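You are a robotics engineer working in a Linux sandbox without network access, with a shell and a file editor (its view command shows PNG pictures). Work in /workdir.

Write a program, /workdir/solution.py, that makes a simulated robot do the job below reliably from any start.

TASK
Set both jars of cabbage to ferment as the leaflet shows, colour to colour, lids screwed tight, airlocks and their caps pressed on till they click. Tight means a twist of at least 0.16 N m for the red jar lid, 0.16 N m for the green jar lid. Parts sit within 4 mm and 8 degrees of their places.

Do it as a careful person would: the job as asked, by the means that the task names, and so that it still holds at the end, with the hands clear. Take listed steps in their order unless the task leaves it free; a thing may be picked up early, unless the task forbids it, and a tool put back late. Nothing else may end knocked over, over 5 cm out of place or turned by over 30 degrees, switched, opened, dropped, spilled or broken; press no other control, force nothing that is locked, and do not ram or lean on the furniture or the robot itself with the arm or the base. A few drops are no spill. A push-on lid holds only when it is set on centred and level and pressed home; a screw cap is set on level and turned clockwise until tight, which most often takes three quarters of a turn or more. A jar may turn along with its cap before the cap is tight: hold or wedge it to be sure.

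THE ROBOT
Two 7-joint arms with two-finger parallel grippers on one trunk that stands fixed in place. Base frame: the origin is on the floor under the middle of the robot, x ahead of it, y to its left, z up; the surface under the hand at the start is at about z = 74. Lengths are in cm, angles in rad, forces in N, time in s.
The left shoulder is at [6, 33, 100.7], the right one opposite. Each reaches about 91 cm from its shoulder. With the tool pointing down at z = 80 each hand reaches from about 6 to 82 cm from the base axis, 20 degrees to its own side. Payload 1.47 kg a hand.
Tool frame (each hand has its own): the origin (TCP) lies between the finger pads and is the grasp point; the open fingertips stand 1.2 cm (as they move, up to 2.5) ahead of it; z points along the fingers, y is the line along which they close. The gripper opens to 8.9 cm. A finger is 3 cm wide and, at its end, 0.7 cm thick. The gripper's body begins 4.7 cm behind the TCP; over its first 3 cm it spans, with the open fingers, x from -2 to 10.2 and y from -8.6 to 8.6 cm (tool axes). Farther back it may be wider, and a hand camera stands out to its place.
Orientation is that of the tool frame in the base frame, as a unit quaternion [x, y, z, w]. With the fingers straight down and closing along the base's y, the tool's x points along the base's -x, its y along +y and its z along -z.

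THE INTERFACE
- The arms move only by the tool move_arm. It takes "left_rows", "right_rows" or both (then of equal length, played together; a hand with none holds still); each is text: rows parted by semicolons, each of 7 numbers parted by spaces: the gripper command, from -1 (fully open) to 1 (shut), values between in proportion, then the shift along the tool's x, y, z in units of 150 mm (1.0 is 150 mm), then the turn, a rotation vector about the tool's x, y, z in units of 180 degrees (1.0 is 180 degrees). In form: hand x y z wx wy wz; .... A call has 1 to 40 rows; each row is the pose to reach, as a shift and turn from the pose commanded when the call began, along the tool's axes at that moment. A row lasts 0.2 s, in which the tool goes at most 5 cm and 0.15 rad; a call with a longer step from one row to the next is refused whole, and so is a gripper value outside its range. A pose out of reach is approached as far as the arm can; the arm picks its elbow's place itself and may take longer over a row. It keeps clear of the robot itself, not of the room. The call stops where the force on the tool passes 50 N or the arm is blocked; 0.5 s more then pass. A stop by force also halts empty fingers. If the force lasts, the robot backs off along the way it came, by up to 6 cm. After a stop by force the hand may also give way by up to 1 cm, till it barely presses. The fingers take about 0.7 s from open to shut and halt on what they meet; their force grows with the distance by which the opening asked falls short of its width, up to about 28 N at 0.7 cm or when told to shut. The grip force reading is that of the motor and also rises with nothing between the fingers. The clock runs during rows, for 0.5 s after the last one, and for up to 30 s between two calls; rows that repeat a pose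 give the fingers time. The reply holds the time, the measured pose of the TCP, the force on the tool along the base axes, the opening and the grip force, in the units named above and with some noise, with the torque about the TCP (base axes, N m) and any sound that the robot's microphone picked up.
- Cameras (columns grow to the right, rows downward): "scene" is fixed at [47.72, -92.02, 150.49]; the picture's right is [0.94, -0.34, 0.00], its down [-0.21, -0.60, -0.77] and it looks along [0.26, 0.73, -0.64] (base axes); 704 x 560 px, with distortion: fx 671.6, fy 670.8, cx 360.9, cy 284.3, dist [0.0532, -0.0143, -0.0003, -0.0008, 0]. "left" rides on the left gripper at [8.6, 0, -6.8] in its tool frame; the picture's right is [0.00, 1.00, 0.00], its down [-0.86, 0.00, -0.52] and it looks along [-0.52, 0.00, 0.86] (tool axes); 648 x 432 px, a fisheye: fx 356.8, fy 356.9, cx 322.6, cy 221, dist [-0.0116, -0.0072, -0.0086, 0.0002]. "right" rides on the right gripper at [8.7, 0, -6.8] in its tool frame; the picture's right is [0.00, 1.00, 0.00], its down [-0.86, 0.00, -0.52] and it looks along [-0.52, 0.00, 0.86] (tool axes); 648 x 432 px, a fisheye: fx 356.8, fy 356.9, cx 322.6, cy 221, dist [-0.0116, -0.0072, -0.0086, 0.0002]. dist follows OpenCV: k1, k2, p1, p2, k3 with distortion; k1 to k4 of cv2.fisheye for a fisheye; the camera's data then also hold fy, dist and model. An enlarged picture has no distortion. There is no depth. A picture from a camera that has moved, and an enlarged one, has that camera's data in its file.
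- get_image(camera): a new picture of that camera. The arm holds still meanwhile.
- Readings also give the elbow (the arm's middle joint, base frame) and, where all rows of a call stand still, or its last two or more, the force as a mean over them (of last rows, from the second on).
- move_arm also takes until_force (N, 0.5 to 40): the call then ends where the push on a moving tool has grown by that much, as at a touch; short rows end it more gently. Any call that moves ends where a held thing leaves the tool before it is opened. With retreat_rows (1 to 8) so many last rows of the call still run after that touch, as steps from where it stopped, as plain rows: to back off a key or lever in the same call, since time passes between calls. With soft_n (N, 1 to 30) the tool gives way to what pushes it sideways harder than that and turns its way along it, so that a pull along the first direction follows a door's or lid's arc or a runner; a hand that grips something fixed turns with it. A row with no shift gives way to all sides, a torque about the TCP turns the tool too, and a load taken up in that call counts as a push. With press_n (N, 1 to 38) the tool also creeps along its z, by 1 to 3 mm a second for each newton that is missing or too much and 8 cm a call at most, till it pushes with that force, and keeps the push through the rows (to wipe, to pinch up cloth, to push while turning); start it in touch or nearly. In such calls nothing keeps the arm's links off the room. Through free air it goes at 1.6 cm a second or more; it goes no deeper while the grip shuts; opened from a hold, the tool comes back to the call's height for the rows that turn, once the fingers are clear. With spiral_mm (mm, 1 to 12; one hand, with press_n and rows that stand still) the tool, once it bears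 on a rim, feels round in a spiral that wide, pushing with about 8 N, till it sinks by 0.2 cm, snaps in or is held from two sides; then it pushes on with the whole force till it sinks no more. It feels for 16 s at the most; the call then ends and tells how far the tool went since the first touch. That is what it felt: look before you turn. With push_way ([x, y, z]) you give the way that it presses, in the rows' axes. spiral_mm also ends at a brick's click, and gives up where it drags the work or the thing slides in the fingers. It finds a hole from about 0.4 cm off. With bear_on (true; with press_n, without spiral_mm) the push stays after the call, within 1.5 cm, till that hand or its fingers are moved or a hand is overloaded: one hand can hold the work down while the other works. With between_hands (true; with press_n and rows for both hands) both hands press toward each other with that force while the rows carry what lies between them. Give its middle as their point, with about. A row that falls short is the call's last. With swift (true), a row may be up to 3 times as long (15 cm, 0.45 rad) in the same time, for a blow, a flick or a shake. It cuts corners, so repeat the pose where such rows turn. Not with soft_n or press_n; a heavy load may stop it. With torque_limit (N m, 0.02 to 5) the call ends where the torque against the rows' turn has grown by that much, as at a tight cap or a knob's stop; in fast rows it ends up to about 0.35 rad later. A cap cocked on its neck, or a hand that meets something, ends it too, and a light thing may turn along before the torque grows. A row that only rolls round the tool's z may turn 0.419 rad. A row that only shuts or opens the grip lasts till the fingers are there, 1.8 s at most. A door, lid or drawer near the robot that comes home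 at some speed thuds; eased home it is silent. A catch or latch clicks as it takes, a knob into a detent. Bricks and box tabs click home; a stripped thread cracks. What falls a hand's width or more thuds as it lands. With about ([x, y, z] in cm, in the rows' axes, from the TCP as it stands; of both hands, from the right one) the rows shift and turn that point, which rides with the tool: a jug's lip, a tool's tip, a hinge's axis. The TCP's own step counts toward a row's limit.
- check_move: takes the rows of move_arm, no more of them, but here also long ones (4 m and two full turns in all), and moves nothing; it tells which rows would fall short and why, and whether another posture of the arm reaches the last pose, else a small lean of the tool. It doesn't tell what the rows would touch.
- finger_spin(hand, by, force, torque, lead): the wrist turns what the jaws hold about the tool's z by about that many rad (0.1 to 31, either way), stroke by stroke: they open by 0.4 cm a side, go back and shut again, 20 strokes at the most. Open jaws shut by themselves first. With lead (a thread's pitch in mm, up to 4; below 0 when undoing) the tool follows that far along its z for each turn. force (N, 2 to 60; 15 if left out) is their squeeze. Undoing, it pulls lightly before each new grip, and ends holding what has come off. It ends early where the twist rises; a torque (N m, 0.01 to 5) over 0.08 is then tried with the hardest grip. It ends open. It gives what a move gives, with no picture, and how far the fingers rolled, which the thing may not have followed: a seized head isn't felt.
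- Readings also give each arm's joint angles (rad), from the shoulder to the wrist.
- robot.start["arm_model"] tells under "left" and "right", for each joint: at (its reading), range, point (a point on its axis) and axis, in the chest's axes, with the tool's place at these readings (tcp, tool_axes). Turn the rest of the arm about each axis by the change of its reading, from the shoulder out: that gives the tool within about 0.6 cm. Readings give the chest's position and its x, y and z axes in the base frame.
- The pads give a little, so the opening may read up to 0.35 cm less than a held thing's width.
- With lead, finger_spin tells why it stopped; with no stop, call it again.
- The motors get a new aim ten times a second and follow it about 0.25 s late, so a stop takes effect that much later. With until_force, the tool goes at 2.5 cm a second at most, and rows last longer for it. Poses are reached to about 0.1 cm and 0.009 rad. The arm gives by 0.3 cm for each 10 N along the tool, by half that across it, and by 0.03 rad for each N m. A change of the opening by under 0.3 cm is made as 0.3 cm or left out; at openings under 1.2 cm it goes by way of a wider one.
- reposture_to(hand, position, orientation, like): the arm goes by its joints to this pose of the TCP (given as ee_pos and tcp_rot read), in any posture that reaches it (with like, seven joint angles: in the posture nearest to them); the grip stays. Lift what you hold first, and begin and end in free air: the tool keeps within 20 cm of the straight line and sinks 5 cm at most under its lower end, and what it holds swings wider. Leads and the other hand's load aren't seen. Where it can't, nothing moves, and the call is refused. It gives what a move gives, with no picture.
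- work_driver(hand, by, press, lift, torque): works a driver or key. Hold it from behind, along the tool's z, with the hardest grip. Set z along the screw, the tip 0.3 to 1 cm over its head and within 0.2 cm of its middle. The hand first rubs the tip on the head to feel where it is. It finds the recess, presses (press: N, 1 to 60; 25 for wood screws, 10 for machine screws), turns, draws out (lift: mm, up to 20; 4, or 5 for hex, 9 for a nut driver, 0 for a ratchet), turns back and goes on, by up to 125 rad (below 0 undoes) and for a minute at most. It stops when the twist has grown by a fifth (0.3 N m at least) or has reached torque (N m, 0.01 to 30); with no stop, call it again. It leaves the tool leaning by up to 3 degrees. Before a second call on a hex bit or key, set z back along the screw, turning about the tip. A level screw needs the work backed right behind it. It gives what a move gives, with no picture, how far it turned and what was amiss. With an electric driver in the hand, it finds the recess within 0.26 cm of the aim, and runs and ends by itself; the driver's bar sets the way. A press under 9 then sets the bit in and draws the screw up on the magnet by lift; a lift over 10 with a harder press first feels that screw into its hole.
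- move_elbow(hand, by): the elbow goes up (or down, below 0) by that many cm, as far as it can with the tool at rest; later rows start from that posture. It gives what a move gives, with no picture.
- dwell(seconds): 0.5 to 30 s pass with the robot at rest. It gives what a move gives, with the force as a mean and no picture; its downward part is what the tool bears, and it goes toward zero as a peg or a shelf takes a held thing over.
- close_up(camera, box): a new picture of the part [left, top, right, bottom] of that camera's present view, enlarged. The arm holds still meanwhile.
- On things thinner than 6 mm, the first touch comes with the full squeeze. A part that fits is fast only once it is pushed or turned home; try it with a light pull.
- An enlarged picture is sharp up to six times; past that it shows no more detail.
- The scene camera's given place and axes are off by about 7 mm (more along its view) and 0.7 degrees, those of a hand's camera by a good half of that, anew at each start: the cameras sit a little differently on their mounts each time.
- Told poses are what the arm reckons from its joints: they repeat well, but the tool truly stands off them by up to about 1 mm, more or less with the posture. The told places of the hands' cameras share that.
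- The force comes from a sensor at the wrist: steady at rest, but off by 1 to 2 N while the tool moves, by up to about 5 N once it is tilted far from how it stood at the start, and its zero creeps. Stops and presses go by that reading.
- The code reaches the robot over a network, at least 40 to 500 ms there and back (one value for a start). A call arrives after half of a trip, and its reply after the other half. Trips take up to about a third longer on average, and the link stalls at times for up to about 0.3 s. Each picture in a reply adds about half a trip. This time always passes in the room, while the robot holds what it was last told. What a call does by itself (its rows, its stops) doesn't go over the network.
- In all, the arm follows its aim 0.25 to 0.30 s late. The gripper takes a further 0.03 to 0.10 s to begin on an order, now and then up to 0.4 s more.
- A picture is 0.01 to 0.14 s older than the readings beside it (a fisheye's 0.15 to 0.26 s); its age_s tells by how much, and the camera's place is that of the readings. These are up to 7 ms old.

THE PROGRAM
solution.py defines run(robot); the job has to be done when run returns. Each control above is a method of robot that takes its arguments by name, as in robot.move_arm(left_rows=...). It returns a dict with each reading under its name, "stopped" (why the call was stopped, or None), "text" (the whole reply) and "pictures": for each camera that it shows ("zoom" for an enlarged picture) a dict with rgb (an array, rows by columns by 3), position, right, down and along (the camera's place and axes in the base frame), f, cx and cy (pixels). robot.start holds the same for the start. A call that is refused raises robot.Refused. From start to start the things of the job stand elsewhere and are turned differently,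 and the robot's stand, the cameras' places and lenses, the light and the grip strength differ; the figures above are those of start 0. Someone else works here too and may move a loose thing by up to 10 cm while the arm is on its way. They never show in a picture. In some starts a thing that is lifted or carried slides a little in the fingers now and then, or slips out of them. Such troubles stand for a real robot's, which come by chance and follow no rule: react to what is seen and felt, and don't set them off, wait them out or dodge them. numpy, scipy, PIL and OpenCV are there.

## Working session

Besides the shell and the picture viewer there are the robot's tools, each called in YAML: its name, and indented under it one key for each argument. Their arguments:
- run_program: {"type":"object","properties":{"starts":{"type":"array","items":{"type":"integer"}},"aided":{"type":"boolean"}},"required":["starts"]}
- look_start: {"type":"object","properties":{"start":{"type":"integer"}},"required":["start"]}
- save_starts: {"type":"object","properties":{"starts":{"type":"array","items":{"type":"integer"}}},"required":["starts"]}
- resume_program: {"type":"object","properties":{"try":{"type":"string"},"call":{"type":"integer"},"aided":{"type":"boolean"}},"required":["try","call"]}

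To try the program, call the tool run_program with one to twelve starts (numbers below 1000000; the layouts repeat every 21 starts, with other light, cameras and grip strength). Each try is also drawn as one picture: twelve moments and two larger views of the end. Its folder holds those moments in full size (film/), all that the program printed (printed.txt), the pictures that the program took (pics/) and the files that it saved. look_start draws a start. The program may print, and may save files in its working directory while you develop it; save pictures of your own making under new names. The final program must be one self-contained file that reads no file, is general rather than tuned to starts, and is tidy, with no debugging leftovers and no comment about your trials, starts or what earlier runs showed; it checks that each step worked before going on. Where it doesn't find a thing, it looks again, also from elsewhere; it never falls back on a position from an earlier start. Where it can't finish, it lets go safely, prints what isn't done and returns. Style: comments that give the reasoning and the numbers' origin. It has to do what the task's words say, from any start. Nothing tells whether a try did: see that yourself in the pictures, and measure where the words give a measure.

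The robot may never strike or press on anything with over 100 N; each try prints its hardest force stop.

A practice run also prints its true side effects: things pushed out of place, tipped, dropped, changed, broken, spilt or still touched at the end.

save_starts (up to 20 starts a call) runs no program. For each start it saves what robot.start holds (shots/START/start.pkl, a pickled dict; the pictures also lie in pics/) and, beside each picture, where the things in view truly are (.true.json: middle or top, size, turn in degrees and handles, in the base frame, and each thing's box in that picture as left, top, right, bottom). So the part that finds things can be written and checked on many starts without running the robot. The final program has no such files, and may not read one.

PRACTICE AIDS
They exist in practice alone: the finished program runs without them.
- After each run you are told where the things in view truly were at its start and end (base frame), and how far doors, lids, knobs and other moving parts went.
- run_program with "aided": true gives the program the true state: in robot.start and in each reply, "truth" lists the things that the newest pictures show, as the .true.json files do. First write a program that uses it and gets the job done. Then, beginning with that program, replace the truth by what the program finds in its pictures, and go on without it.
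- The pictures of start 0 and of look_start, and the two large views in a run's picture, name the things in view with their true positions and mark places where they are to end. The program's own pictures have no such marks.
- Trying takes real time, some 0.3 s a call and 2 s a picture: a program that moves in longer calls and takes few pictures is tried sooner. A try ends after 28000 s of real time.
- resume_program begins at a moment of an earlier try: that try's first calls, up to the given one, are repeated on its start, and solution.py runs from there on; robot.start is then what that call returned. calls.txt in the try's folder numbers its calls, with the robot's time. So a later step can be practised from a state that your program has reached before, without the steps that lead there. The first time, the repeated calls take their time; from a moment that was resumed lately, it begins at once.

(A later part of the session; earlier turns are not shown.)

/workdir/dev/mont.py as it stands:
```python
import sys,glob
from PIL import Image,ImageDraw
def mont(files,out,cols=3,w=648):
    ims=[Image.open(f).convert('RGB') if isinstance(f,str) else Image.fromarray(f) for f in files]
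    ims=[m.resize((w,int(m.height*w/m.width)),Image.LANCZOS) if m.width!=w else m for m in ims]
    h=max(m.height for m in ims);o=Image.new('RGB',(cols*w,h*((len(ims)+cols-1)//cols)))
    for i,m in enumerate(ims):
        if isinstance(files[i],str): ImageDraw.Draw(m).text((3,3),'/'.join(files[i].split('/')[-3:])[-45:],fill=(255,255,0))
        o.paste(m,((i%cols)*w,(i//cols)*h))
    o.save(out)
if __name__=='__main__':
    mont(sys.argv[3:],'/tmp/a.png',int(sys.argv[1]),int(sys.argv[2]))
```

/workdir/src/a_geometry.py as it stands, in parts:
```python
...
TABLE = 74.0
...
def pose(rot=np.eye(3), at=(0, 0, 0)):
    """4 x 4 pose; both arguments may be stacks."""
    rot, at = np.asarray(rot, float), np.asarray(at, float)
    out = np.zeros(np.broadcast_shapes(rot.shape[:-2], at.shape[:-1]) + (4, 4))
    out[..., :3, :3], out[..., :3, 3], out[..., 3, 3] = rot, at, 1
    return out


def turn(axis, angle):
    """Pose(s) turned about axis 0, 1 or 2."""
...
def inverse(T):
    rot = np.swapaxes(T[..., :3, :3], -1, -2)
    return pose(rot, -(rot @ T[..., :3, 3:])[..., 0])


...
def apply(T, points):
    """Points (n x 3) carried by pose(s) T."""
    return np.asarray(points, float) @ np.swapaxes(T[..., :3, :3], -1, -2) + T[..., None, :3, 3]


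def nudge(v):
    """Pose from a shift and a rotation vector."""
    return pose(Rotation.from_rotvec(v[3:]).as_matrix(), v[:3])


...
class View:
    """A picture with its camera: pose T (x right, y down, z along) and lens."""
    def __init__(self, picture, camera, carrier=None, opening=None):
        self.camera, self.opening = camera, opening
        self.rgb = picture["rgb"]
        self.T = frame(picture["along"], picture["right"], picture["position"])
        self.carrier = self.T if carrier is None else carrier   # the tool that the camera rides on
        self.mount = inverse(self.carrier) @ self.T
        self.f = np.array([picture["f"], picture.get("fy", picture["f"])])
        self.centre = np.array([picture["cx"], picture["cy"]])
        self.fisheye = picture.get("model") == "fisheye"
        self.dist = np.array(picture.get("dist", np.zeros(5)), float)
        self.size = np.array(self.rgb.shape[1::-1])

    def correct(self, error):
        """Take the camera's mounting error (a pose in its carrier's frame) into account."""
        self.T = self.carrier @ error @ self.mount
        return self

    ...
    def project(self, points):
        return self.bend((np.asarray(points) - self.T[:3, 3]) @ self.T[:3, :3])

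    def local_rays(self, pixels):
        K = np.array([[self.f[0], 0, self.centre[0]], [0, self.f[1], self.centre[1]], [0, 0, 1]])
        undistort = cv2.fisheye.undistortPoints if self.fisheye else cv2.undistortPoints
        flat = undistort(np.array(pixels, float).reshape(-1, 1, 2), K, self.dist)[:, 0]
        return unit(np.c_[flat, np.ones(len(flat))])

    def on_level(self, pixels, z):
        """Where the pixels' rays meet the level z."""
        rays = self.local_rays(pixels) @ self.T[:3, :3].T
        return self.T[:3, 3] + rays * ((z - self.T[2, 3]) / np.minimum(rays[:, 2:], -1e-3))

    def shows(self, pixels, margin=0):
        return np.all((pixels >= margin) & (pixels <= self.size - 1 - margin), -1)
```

```bash
cd /workdir; grep -v None runs/007*/log.txt; mkdir -p data; for s in $(seq 0 19); do ln -sf $(ls -d $PWD/runs/00[67]_start$s)/data.pkl data/$s.pkl; done
cat > src/b_calibrate.py <<'E'


# ------------------------------------------------------------- calibration

def calibrate(views):
    """Mounting error of each camera, from features that two pictures share.

    The errors are chosen so that the two rays to a feature meet. Rolling the wrist
    between pictures reveals the sideways error; the height comes from the features
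    that lie on the table top.
    """
    sift, matcher = cv2.SIFT_create(1500, contrastThreshold=0.01), cv2.BFMatcher()
    features, pairs = [], []
    for view in views:
        keys, codes = sift.detectAndCompute(cv2.cvtColor(view.rgb, cv2.COLOR_RGB2GRAY), None)
        features.append((view.local_rays(cv2.KeyPoint_convert(keys) + OFF), codes))
    for i, (rays, codes) in enumerate(features):
        for j, (other_rays, other_codes) in enumerate(features[:i]):
            pairs += [(i, j, *rays[a.queryIdx], *other_rays[a.trainIdx])
                      for a, b in matcher.knnMatch(codes, other_codes, 2)
                      if a.distance < 0.8 * b.distance]
    pairs = np.array(pairs)
    first, second = pairs[:, :2].astype(int).T
    places = {view.camera: pose(at=view.mount[:3, 3]) for view in views}

    def errors(x):
        return {camera: place @ nudge(v) @ inverse(place)
                for (camera, place), v in zip(places.items(), x.reshape(-1, 6))}

    def meeting(x):
        error = errors(x)
        T = np.array([view.correct(error[view.camera]).T for view in views])
        a = (T[first, :3, :3] @ pairs[:, 2:5, None])[..., 0]
        b = (T[second, :3, :3] @ pairs[:, 5:8, None])[..., 0]
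        base, normal = T[second, :3, 3] - T[first, :3, 3], np.cross(a, b)
        spread = np.linalg.norm(normal, axis=1) + 1e-9
        far = np.sum(np.cross(base, b) * normal, 1) / spread**2
        return np.sum(base * normal, 1) / spread, T[first, 2, 3] + far * a[:, 2] - TABLE, spread

    x = np.zeros(6 * len(places))
    expected = np.tile([0.5] * 3 + [0.008] * 3, len(places))
    for gate in (3.0, 0.8, 0.35, 0.25):
        gap, height, spread = meeting(x)
        matched = (np.abs(gap) < gate) & (height > -3) & (height < 28)
        on_table = matched & (np.abs(height) < 0.7) & (spread > 0.3) & (gate < 0.5)

        def residuals(x):
            gap, height, _ = meeting(x)
            r = np.r_[gap[matched], (height * spread)[on_table] * 2] * 4 / gate
            return np.r_[np.sign(r) * np.sqrt(np.log1p(r * r)) * gate * 2, x / expected]

        x = least_squares(residuals, x, x_scale=expected).x
    meeting(x)
    return errors(x)
E
cat > dev/lib.py <<'E'
import glob,pickle,sys,os
os.chdir('/workdir');sys.path.insert(0,'dev')
for _f in sorted(glob.glob('src/*.py')): exec(compile(open(_f).read(),_f,'exec'))
from mont import mont
np.set_printoptions(precision=3,suppress=True,linewidth=170)
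def load(s,cal=True):
    d=pickle.load(open(f'data/{s}.pkl','rb'));V=[]
    for w in d['views']:
        v=View(w['pic'],w['cam'],w['tool'],8.88 if w['cam']!='scene' else None);v.tag=w['tag'];v.thing=w.get('thing');V.append(v)
    if cal:
        f=f'data/{s}.cal'
        if not os.path.exists(f): pickle.dump(calibrate([v for v in V if not v.thing]),open(f,'wb'))
        E=pickle.load(open(f,'rb'))
        for v in V: v.correct(E[v.camera])
    return V,d['truth']
E
cat > /tmp/t.py <<'E'
exec(open('dev/lib.py').read())
V,T=load(14,False)
mont([v.rgb for v in V if v.tag=='survey'],'/tmp/a.png',4,480)
E
python3 /tmp/t.py
```

```text
(no output)
```

View /tmp/a.png

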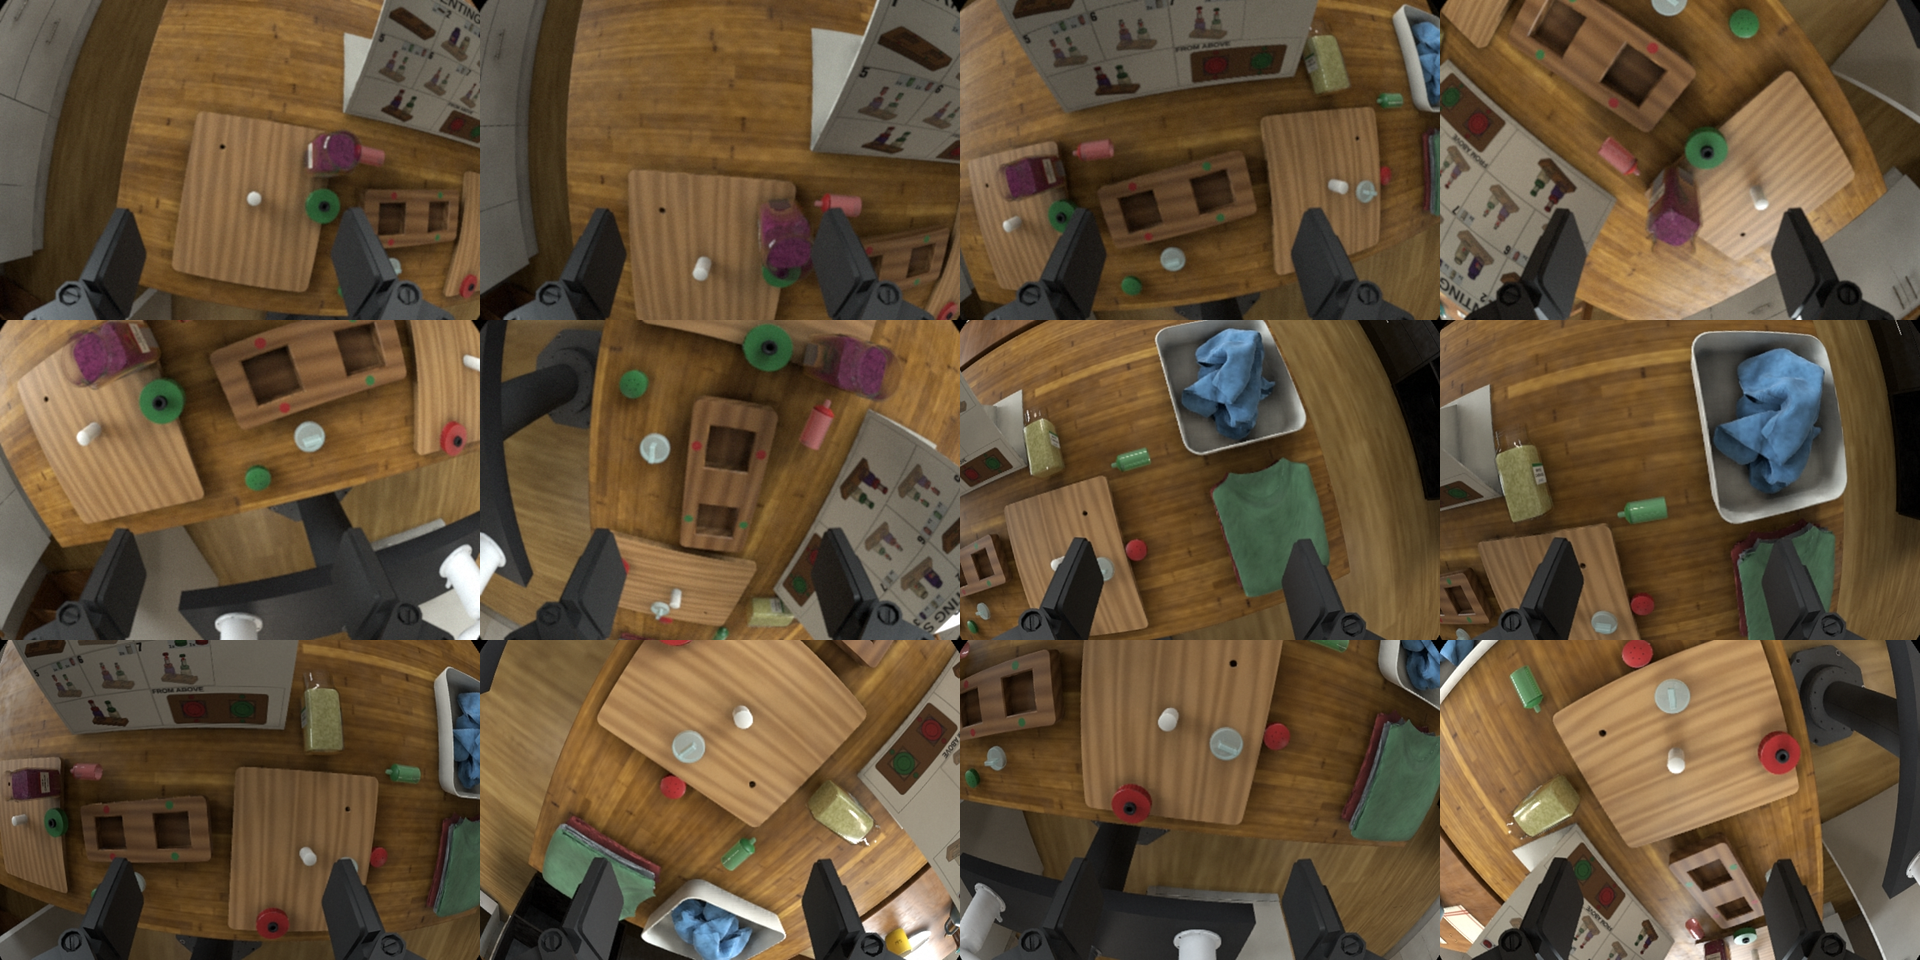

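```bash
cd /workdir; sed -i 's/sift, matcher = cv2.SIFT_create(1500, contrastThreshold=0.01), cv2.BFMatcher()/sift = cv2.SIFT_create(1500, contrastThreshold=0.01, enable_precise_upscale=True)\n    matcher = cv2.BFMatcher()/; s/ + OFF), codes/), codes/' src/b_calibrate.py
cat > /tmp/t.py <<'E'
exec(open('dev/lib.py').read())
import json
from PIL import Image
def lv(p):
    j=json.load(open(p+'.json'));j['rgb']=np.array(Image.open(p+'.png').convert('RGB'));return View(j,'x')
a=lv('runs/002_start0/pics/000_scene')
sift=cv2.SIFT_create(3000,contrastThreshold=.01,enable_precise_upscale=True)
ka,da=sift.detectAndCompute(a.rgb,None)
for i in(1,2,3,4,5,6,7):
    b=lv(f'runs/002_start0/pics/00{i}_zoom');kb,db=sift.detectAndCompute(b.rgb,None)
    m=[x for x,y in cv2.BFMatcher().knnMatch(db,da,2) if x.distance<.7*y.distance]
    pb=np.array([kb[x.queryIdx].pt for x in m]);pa=np.array([ka[x.trainIdx].pt for x in m])
    print(i,len(m),np.median(a.project(b.on_level(pb,74))-pa,0),b.f,b.centre,b.size)
E
python3 /tmp/t.py
```

```text
1 409 [0.246 0.171] [1285.2 1285.2] [134.9 379.9] [704 563]
2 86 [0.286 0.241] [3649.5 3649.5] [-157.9 1009.3] [704 563]
3 61 [0.406 0.234] [3444.6 3444.6] [-485.9  687.2] [704 563]
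4 148 [0.311 0.315] [2703.4 2703.4] [124.4 540. ] [704 563]
5 45 [0.309 0.323] [2701.9 2701.9] [-65.9 218.4] [704 563]
6 61 [0.243 0.175] [2364.3 2364.3] [565.6 156. ] [704 563]
7 79 [0.262 0.284] [2495.8 2495.8] [ 484.7 -386.7] [704 563]
```

```bash
cd /workdir; sed -i 's/self.centre = np.array(\[picture\["cx"\], picture\["cy"\]\])/self.centre = np.array([picture["cx"], picture["cy"]]) - 0.5   # told from the corner/' src/a_geometry.py
cat > /tmp/t.py <<'E'
exec(open('dev/lib.py').read())
import collections
C=collections.defaultdict(list)
tips=[]
for s in range(20):
    V,T=load(s)
    E=pickle.load(open(f'data/{s}.cal','rb'))
    ref={}
    g=np.stack(np.meshgrid(np.arange(48,100,2.),np.arange(-50,50,2.),[74]),-1).reshape(-1,3)
    for cam in E:
        px=[]
        for v in V:
            if v.camera==cam and not v.thing:
                u=v.project(g);u=u[v.shows(u)].astype(int);px.append(v.rgb[u[:,1],u[:,0]])
        px=np.concatenate(px)+1.;a=np.log(px[:,0]/px[:,1]);b=np.log(px[:,2]/px[:,1]);ok=(a>.1)&(a<.7)&(b<-.2)
        ref[cam]=(np.median(a[ok]),*np.percentile(b[ok],[20,50,80]));C['ref'].append((*ref[cam],0))
    for v in V:
        if v.thing: continue
        im=cv2.blur(v.rgb,(3,3))+1.
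        for t in T:
            if 'shirt' in t['name'] and 'green' not in t['name']: continue
            c=np.array(t['centre'])
            if 'board' in t['name']: c=c+[4,4,.8]
            if 'lid' in t['name']: c=c+[2,0,.3]
            u=v.project(c)
            if v.shows(u,3) and (u[1]<280 or v.camera=='scene'):
                p=im[int(u[1]),int(u[0])];h=cv2.cvtColor(np.float32(p[None,None]/256),cv2.COLOR_RGB2HSV)[0,0]
                C[t['name'].replace('left ','').replace('right ','')].append((np.log(p[0]/p[1]),np.log(p[2]/p[1]),(h[0]+90)%360-90,h[1],h[2]))
    v=[v for v in V if v.camera=='left'][0]
    if s<8:
      X=np.stack(np.meshgrid(np.arange(-3,4,.02),np.arange(-6,3,.02)),-1)
      P=np.stack([X[...,0],np.full(X.shape[:2],4.44),X[...,1]],-1);u=np.float32(v.project(apply(v.carrier,P.reshape(-1,3))).reshape(*X.shape))
      m=cv2.remap(np.uint8(255*(v.rgb/255)**.6),u[...,0],u[...,1],cv2.INTER_CUBIC);cv2.rectangle(m,(75,100),(225,360),(255,0,0));tips.append(m[::-1].copy())
for k,x in C.items():
    x=np.array(x);print(f'{k:22s}',len(x),*[np.percentile(x[:,i],[8,25,50,75,92]).round(2 if i!=2 or k=='ref' else 0) for i in range(5)])
mont(tips,'/tmp/a.png',8,240)
E
python3 /tmp/t.py
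```

```text
ref                    60 [0.25 0.28 0.3  0.32 0.34] [-0.75 -0.69 -0.66 -0.61 -0.55] [-0.55 -0.52 -0.46 -0.42 -0.38] [-0.41 -0.39 -0.37 -0.32 -0.26] [0. 0. 0. 0. 0.]
jar stand              133 [0.18 0.27 0.31 0.33 0.36] [-0.46 -0.44 -0.39 -0.33 -0.16] [25. 27. 28. 29. 31.] [0.3  0.46 0.5  0.53 0.56] [0.35 0.41 0.46 0.52 0.62]
red cabbage jar        79 [0.02 0.52 0.64 0.71 0.81] [0.   0.21 0.31 0.41 0.48] [-38. -34. -26. -18.  34.] [0.04 0.4  0.47 0.51 0.55] [0.25 0.29 0.35 0.41 0.55]
glass weight           208 [-0.16 -0.13 -0.11 -0.07 -0.01] [-0.11 -0.07 -0.03  0.    0.03] [ 65. 120. 160. 180. 191.] [0.07 0.09 0.11 0.13 0.17] [0.44 0.5  0.57 0.66 0.75]
airlock float          210 [-0.04 -0.01  0.01  0.06  0.11] [-0.16 -0.09 -0.05 -0.02  0.02] [ 28.  35.  48.  89. 203.] [0.01 0.04 0.07 0.13 0.23] [0.44 0.55 0.68 0.77 0.88]
white cabbage jar      102 [-0.03  0.    0.01  0.05  0.11] [-0.51 -0.43 -0.38 -0.32 -0.15] [45. 51. 57. 60. 66.] [0.14 0.28 0.33 0.38 0.46] [0.46 0.51 0.58 0.68 0.77]
red jar lid            89 [0.64 0.99 1.11 1.17 1.23] [-0.1  -0.05 -0.02  0.    0.05] [-2.  0.  1.  1.  4.] [0.49 0.64 0.68 0.7  0.72] [0.45 0.48 0.54 0.59 0.64]
red airlock            101 [0.36 0.49 0.54 0.57 0.62] [-0.08 -0.05 -0.03 -0.01  0.03] [-3.  1.  2.  4.  7.] [0.35 0.4  0.43 0.46 0.49] [0.43 0.47 0.54 0.59 0.71]
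red airlock cap        103 [0.77 1.02 1.13 1.19 1.25] [-0.09 -0.05 -0.01  0.02  0.06] [-2. -1.  1.  2.  3.] [0.54 0.64 0.68 0.71 0.73] [0.43 0.49 0.54 0.58 0.65]
green jar lid          98 [-0.72 -0.68 -0.62 -0.48 -0.08] [-0.6  -0.56 -0.51 -0.4  -0.09] [106. 124. 127. 132. 138.] [0.11 0.39 0.47 0.5  0.51] [0.31 0.36 0.4  0.46 0.6 ]
green airlock          116 [-0.46 -0.43 -0.41 -0.36 -0.24] [-0.44 -0.42 -0.36 -0.33 -0.28] [101. 118. 124. 130. 135.] [0.29 0.33 0.34 0.36 0.37] [0.39 0.47 0.52 0.58 0.66]
green airlock cap      92 [-0.7  -0.66 -0.61 -0.55 -0.39] [-0.6  -0.55 -0.51 -0.45 -0.33] [118. 123. 128. 130. 134.] [0.34 0.42 0.46 0.48 0.51] [0.32 0.35 0.39 0.43 0.5 ]
fermenting set board   257 [0.11 0.21 0.24 0.26 0.32] [-0.45 -0.41 -0.37 -0.32 -0.12] [28. 31. 32. 34. 37.] [0.3  0.41 0.46 0.49 0.54] [0.45 0.52 0.58 0.65 0.71]
fermenting set leaflet 49 [-0.03  0.01  0.03  0.05  0.09] [-0.13 -0.11 -0.08 -0.05 -0.02] [ 29.  36.  42.  53. 125.] [0.04 0.05 0.11 0.16 0.19] [0.31 0.35 0.47 0.57 0.63]
folded green t-shirt   36 [-0.35 -0.32 -0.29 -0.23 -0.07] [-0.31 -0.28 -0.25 -0.21 -0.02] [105. 119. 128. 133. 147.] [0.08 0.23 0.26 0.28 0.3 ] [0.31 0.35 0.4  0.44 0.81]
washing tub            30 [-0.44 -0.4  -0.38 -0.35 -0.23] [0.16 0.22 0.25 0.27 0.29] [205. 207. 208. 209. 211.] [0.32 0.44 0.47 0.49 0.51] [0.42 0.47 0.55 0.63 0.69]
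```

View /tmp/a.png

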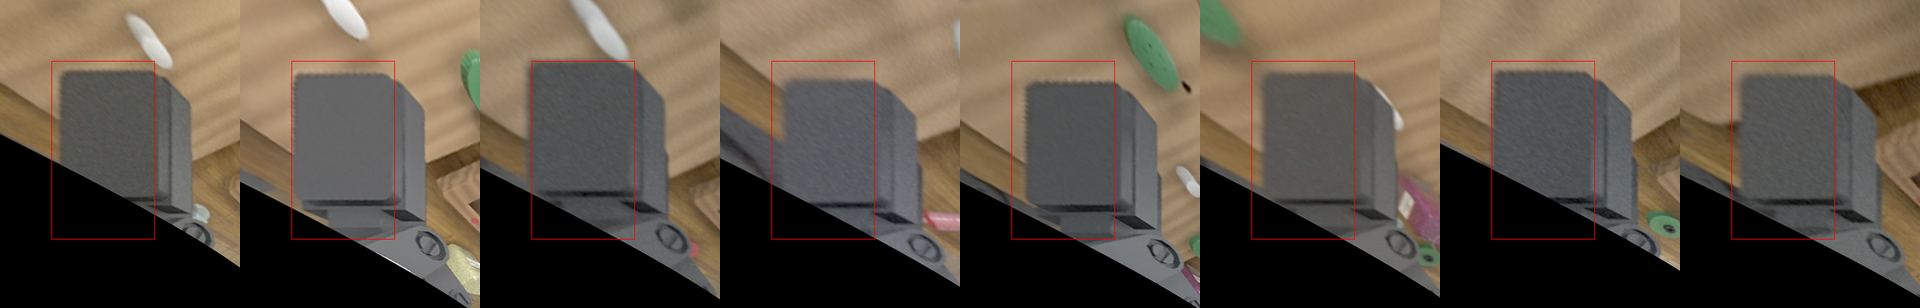

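```bash
cd /workdir; cat >> dev/lib.py <<'E'
def rectify(v,T,xr,yr,res=.02,grid=1.):
    X=np.stack(np.meshgrid(np.arange(*xr,res),np.arange(*yr,res)[::-1]),-1)
    P=np.concatenate([X,np.zeros(X.shape[:2]+(1,))],-1);u=np.float32(v.project(apply(T,P.reshape(-1,3))).reshape(X.shape))
    m=cv2.remap(v.rgb,u[...,0],u[...,1],cv2.INTER_CUBIC)
    for x in np.arange(np.ceil(xr[0]),xr[1],grid):
        for y in np.arange(np.ceil(yr[0]),yr[1],grid):
            cv2.drawMarker(m,(int(round((x-xr[0])/res)),int(round(m.shape[0]-1-(y-yr[0])/res))),(0,0,255) if x or y else (0,255,255),cv2.MARKER_CROSS,5)
    return m
E
cat > /tmp/t.py <<'E'
exec(open('dev/lib.py').read())
ims=[]
def g(s,name,k=0): 
    V,T=load(s);v=[v for v in V if v.tag==name][k];return v,np.array(v.thing['centre']),np.radians(v.thing['yaw'])
v,c,y=g(13,'red cabbage jar');ims.append(rectify(v,pose(at=c)@turn(2,y-np.pi/2),(-8,8),(-8,8),.025))
v,c,y=g(0,'jar stand');ims.append(rectify(v,pose(at=c+[0,0,1.6])@turn(2,y),(-1,13),(-7,7),.021875))
v,c,y=g(0,'red airlock');ims.append(rectify(v,pose(at=c)@turn(2,y-np.pi/2),(-4,4),(-4,4),.0125))
v,c,y=g(0,'white cabbage jar');ims.append(rectify(v,pose(at=c+[0,0,6.85])@turn(2,y),(-4,4),(-4,4),.0125))
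v,c,y=g(0,'white cabbage jar',1);ims.append(v.rgb)
v,c,y=g(0,'glass weight',0);ims.append(rectify(v,pose(at=c+[0,0,1.5])@turn(2,y),(-4,4),(-4,4),.0125))
mont(ims,'/tmp/a.png',3,640)
E
python3 /tmp/t.py
```

```text
(no output)
```

View /tmp/a.png

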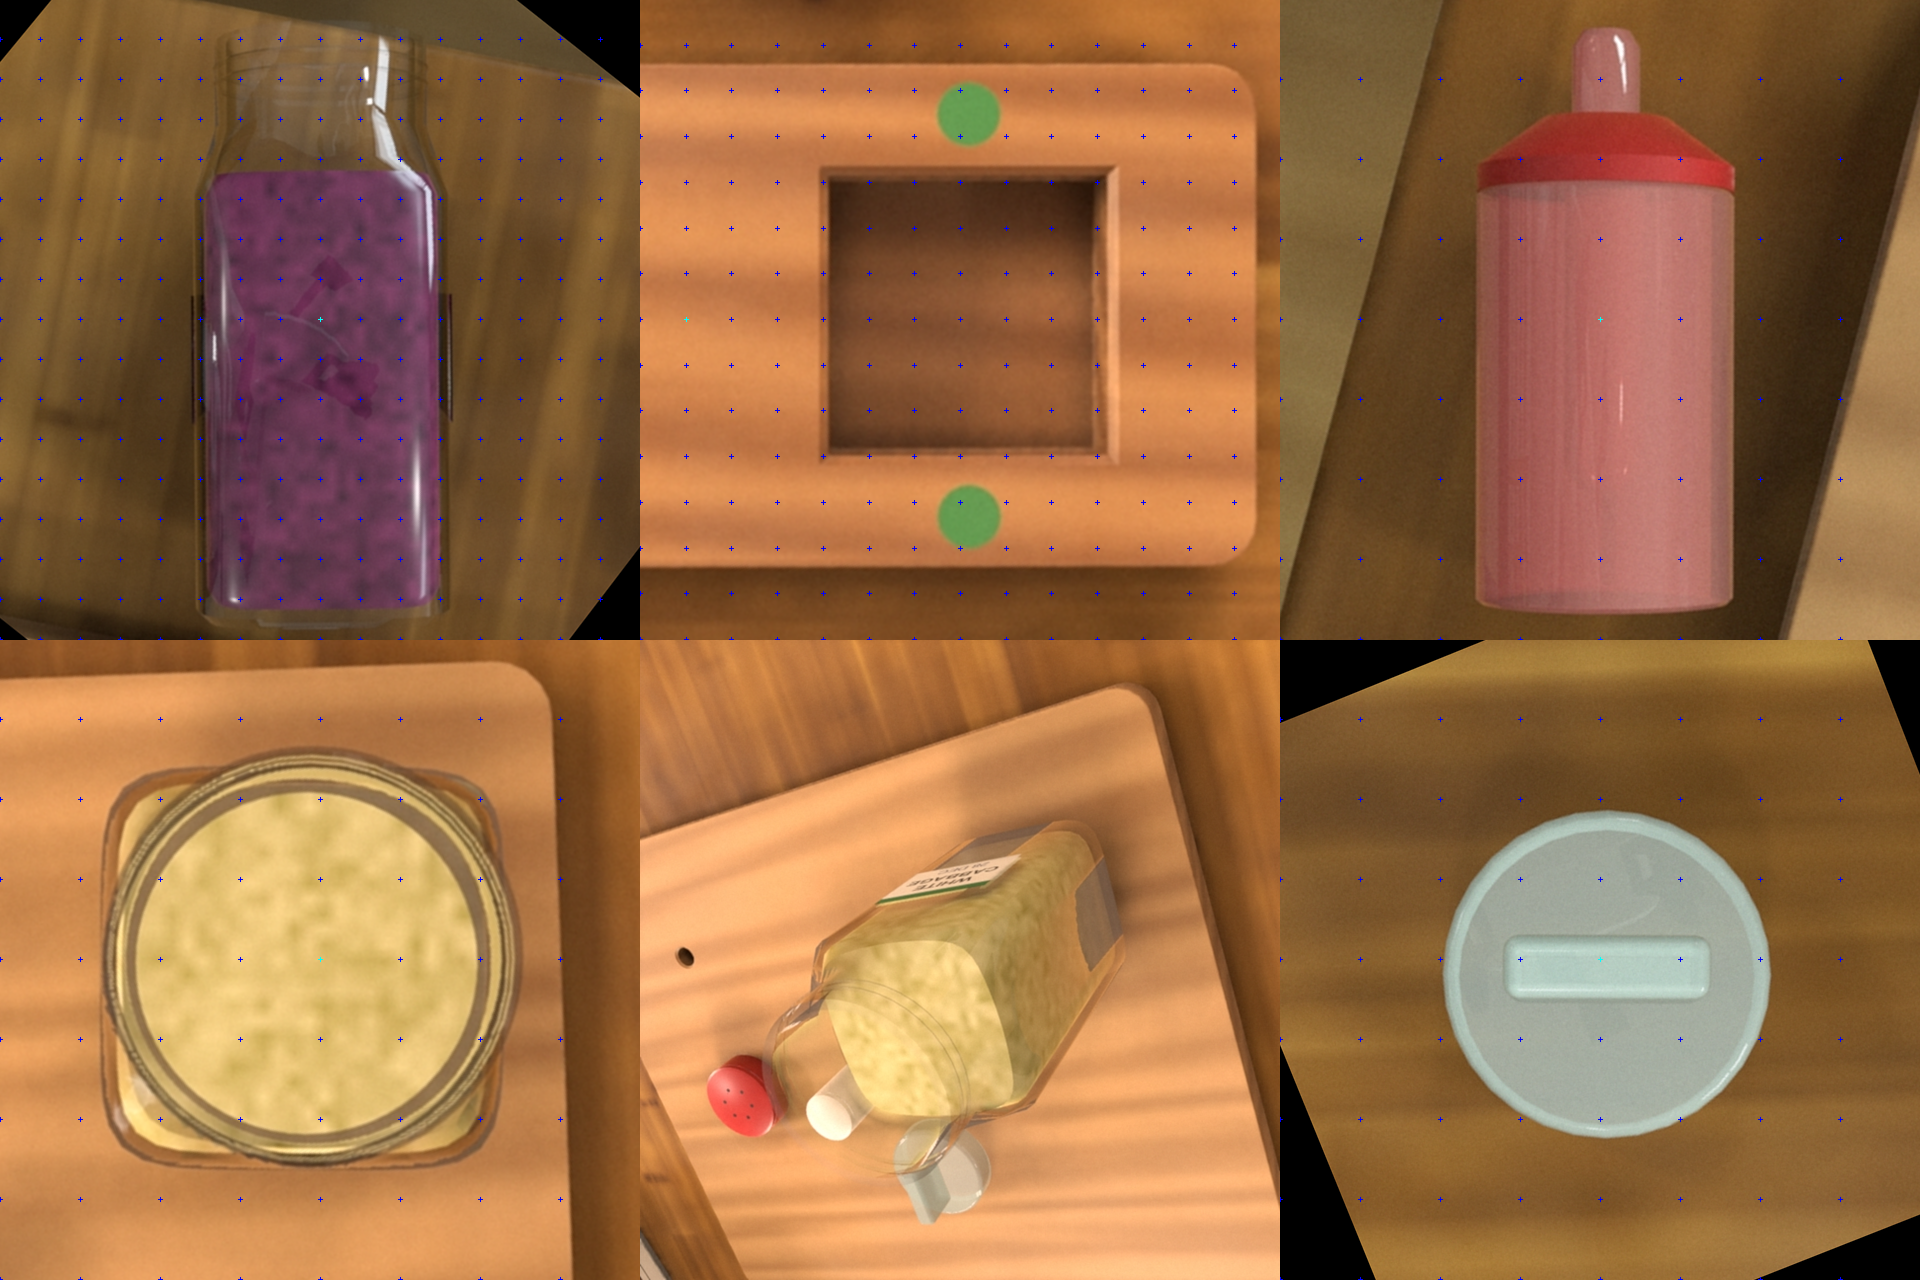

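```bash
cd /workdir && ls -la . src dev && cat src/a_geometry.py
```

```text
.:
total 52
drwxr-xr-x  9 agent agent  4096 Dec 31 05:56 .
drwxr-xr-x 22 root  root   4096 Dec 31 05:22 ..
drwxr-xr-x  2 agent agent  4096 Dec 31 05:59 data
drwxr-xr-x  2 agent agent  4096 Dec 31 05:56 dev
drwxr-xr-x  2 agent agent  4096 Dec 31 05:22 pics
drwxr-xr-x 30 agent agent  4096 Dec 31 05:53 runs
drwxr-xr-x 22 agent agent  4096 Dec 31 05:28 shots
-rw-r--r--  1 agent agent 11839 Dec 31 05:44 solution.py
drwxr-xr-x  2 agent agent  4096 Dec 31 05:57 src
drwxr-xr-x  3 agent agent  4096 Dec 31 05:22 start0

dev:
total 24
drwxr-xr-x 2 agent agent 4096 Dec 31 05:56 .
drwxr-xr-x 9 agent agent 4096 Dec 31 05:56 ..
-rw-r--r-- 1 agent agent 3627 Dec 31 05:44 collect.py
-rw-r--r-- 1 agent agent  490 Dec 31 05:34 kin0.py
-rw-r--r-- 1 agent agent 1275 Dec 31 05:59 lib.py
-rw-r--r-- 1 agent agent  677 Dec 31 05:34 mont.py

src:
total 24
drwxr-xr-x 2 agent agent 4096 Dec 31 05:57 .
drwxr-xr-x 9 agent agent 4096 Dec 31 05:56 ..
-rw-r--r-- 1 agent agent 8243 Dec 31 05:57 a_geometry.py
-rw-r--r-- 1 agent agent 2556 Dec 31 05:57 b_calibrate.py
import time

import cv2
import numpy as np
from scipy import ndimage
from scipy.optimize import least_squares
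from scipy.spatial.transform import Rotation

TABLE = 74.0
SIDE = {"left": 1, "right": -1}
UP = np.array([0.0, 0.0, 1.0])


# ---------------------------------------------------------------- geometry

def unit(v):
    v = np.asarray(v, float)
    return v / np.maximum(np.linalg.norm(v, axis=-1, keepdims=True), 1e-12)


def pose(rot=np.eye(3), at=(0, 0, 0)):
    """4 x 4 pose; both arguments may be stacks."""
    rot, at = np.asarray(rot, float), np.asarray(at, float)
    out = np.zeros(np.broadcast_shapes(rot.shape[:-2], at.shape[:-1]) + (4, 4))
    out[..., :3, :3], out[..., :3, 3], out[..., 3, 3] = rot, at, 1
    return out


def turn(axis, angle):
    """Pose(s) turned about axis 0, 1 or 2."""
    angle = np.asarray(angle, float)
    i, j = (axis + 1) % 3, (axis + 2) % 3
    out = np.tile(np.eye(4), angle.shape + (1, 1))
    out[..., i, i] = out[..., j, j] = np.cos(angle)
    out[..., j, i], out[..., i, j] = np.sin(angle), -np.sin(angle)
    return out


def inverse(T):
    rot = np.swapaxes(T[..., :3, :3], -1, -2)
    return pose(rot, -(rot @ T[..., :3, 3:])[..., 0])


def shifted(T, by):
    return pose(T[..., :3, :3], T[..., :3, 3] + by)


def apply(T, points):
    """Points (n x 3) carried by pose(s) T."""
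    return np.asarray(points, float) @ np.swapaxes(T[..., :3, :3], -1, -2) + T[..., None, :3, 3]


def nudge(v):
    """Pose from a shift and a rotation vector."""
    return pose(Rotation.from_rotvec(v[3:]).as_matrix(), v[:3])


def offset(A, B):
    """Shift and rotation vector that lead from pose A to pose B, in A's axes."""
    D = inverse(A) @ B
    return np.r_[D[:3, 3], Rotation.from_matrix(D[:3, :3]).as_rotvec()]


def frame(z, x_hint, at=(0, 0, 0)):
    """Pose(s) with the given z axis and the x axis nearest to x_hint."""
    z = unit(z)
    y = unit(np.cross(z, x_hint))
    return pose(np.stack([np.cross(y, z), y, np.broadcast_to(z, y.shape)], -1), at)


def angle_between(a, b):
    return np.arccos(np.clip(np.sum(unit(a) * unit(b), -1), -1, 1))


class Arm:
    """Kinematics of one arm with its third joint at zero.

    That keeps the elbow straight above the line from shoulder to wrist, so it
    never swings out toward whatever stands beside the robot. The link lengths
    are those of robot.start["arm_model"] with all joints turned to zero.
    """
    UPPER = np.array([5.25, 0, 29.3])
    FORE = np.array([-7.75, 0, 34.25])
    HAND = np.array([-7.6, 0, 24.7])
    FLIP = turn(2, np.pi)
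    STRETCH = 64.35   # shoulder to wrist; the straight arm measures 64.9

    def __init__(self, hand, start):
        self.shoulder = np.add(start["arm_model"][hand]["point"][0], start["chest position"])
        self.signs = np.where(np.arange(7) % 2, 1, -SIDE[hand])

    def forward(self, q):
        """Tool pose(s), elbow and wrist for joint angles q."""
        q = np.asarray(q) * self.signs
        elbow = (pose(at=self.shoulder) @ turn(2, q[..., 0]) @ turn(1, q[..., 1])
                 @ turn(2, q[..., 2]) @ pose(at=self.UPPER))
        wrist = elbow @ turn(1, q[..., 3]) @ pose(at=self.FORE)
        tool = (wrist @ turn(2, q[..., 4]) @ turn(1, q[..., 5]) @ pose(at=self.HAND)
                @ turn(2, q[..., 6]) @ self.FLIP)
        return tool, elbow[..., :3, 3], wrist[..., :3, 3]

    def solve(self, T):
        """Joint angles for tool pose(s) T, and a strain: 0 at ease, inf out of reach."""
        upper, fore = np.linalg.norm(self.UPPER), np.linalg.norm(self.FORE)
        upper_lean, fore_lean = (np.arctan2(v[0], v[2]) for v in (self.UPPER, self.FORE))
        z = T[..., :3, 2]
        flange = T[..., :3, 3] - self.HAND[2] * z - self.shoulder
        along = unit(flange)
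        # The wrist lies beside the tool's axis, on the side that the forearm comes
        # from; the forearm in turn follows from the wrist. A few rounds settle both.
        for _ in range(14):
            aside = unit(along - np.sum(along * z, -1, keepdims=True) * z)
            wrist = flange + self.HAND[0] * aside
            span = np.linalg.norm(wrist, axis=-1)
            bend = np.arccos(np.clip((span**2 - upper**2 - fore**2) / (2 * upper * fore), -1, 1))
            heading = np.arctan2(wrist[..., 1], wrist[..., 0])
            lift = (np.arccos(wrist[..., 2] / span) - upper_lean
                    - np.arctan2(fore * np.sin(bend), upper + fore * np.cos(bend)))
            elbow = bend + upper_lean - fore_lean
            slope = np.sin(lift + elbow)
            before, along = along, np.stack(
                [slope * np.cos(heading), slope * np.sin(heading), np.cos(lift + elbow)], -1)
        M = turn(1, -lift - elbow) @ turn(2, -heading) @ T @ self.FLIP
        twist = np.arctan2(M[..., 1, 2], M[..., 0, 2])
        nod = np.arccos(np.clip(M[..., 2, 2], -1, 1))
        roll = np.arctan2(M[..., 2, 1], -M[..., 2, 0])
        q = np.stack([heading, lift, 0 * lift, elbow, twist, nod, roll], -1) * self.signs
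        # Well inside the joints' ranges, off the straight wrist, the elbow ahead of the trunk.
        fine = ((span < self.STRETCH) & (np.linalg.norm(along - before, axis=-1) < 0.01)
                & (lift > -0.6) & (elbow < 2.75) & (np.abs(heading) < 1.2)
                & (np.abs(twist) < 2.2) & (nod > 0.3) & (nod < 2.45) & (np.abs(roll) < 2.85))
        strain = (np.maximum(span - 62.5, 0) ** 2 * 0.3 + np.maximum(0.6 - nod, 0) * 3
                  + np.maximum(nod - 2.1, 0) * 2 + np.maximum(np.abs(roll) - 1.9, 0)
                  + np.maximum(np.abs(twist) - 1.2, 0) + 0.03 * np.abs(roll))
        return q, np.where(fine, strain, np.inf)


class View:
    """A picture with its camera: pose T (x right, y down, z along) and lens."""

    def __init__(self, picture, camera, carrier=None, opening=None):
        self.camera, self.opening = camera, opening
        self.rgb = picture["rgb"]
        self.T = frame(picture["along"], picture["right"], picture["position"])
        self.carrier = self.T if carrier is None else carrier   # the tool that the camera rides on
        self.mount = inverse(self.carrier) @ self.T
        self.f = np.array([picture["f"], picture.get("fy", picture["f"])])
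        self.centre = np.array([picture["cx"], picture["cy"]]) - 0.5   # told from the corner
        self.fisheye = picture.get("model") == "fisheye"
        self.dist = np.array(picture.get("dist", np.zeros(5)), float)
        self.size = np.array(self.rgb.shape[1::-1])

    def correct(self, error):
        """Take the camera's mounting error (a pose in its carrier's frame) into account."""
        self.T = self.carrier @ error @ self.mount
        return self

    def bend(self, local):
        """Pixels of points given in the camera's own axes."""
        k = self.dist
        if self.fisheye:
            r = np.maximum(np.hypot(local[..., 0], local[..., 1]), 1e-9)
            a = np.minimum(np.arctan2(r, local[..., 2]), 1.35)   # beyond the corners
            b = a * a
            scale = a * (1 + b * (k[0] + b * (k[1] + b * (k[2] + b * k[3])))) / r
        else:
            depth = np.maximum(local[..., 2], 1e-3)
            b = np.minimum((local[..., 0] ** 2 + local[..., 1] ** 2) / depth**2, 1)
            scale = (1 + b * (k[0] + b * k[1])) / depth   # the tangential terms stay under a pixel
        return local[..., :2] * scale[..., None] * self.f + self.centre

    def project(self, points):
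        return self.bend((np.asarray(points) - self.T[:3, 3]) @ self.T[:3, :3])

    def local_rays(self, pixels):
        K = np.array([[self.f[0], 0, self.centre[0]], [0, self.f[1], self.centre[1]], [0, 0, 1]])
        undistort = cv2.fisheye.undistortPoints if self.fisheye else cv2.undistortPoints
        flat = undistort(np.array(pixels, float).reshape(-1, 1, 2), K, self.dist)[:, 0]
        return unit(np.c_[flat, np.ones(len(flat))])

    def on_level(self, pixels, z):
        """Where the pixels' rays meet the level z."""
        rays = self.local_rays(pixels) @ self.T[:3, :3].T
        return self.T[:3, 3] + rays * ((z - self.T[2, 3]) / np.minimum(rays[:, 2:], -1e-3))

    def shows(self, pixels, margin=0):
        return np.all((pixels >= margin) & (pixels <= self.size - 1 - margin), -1)
```

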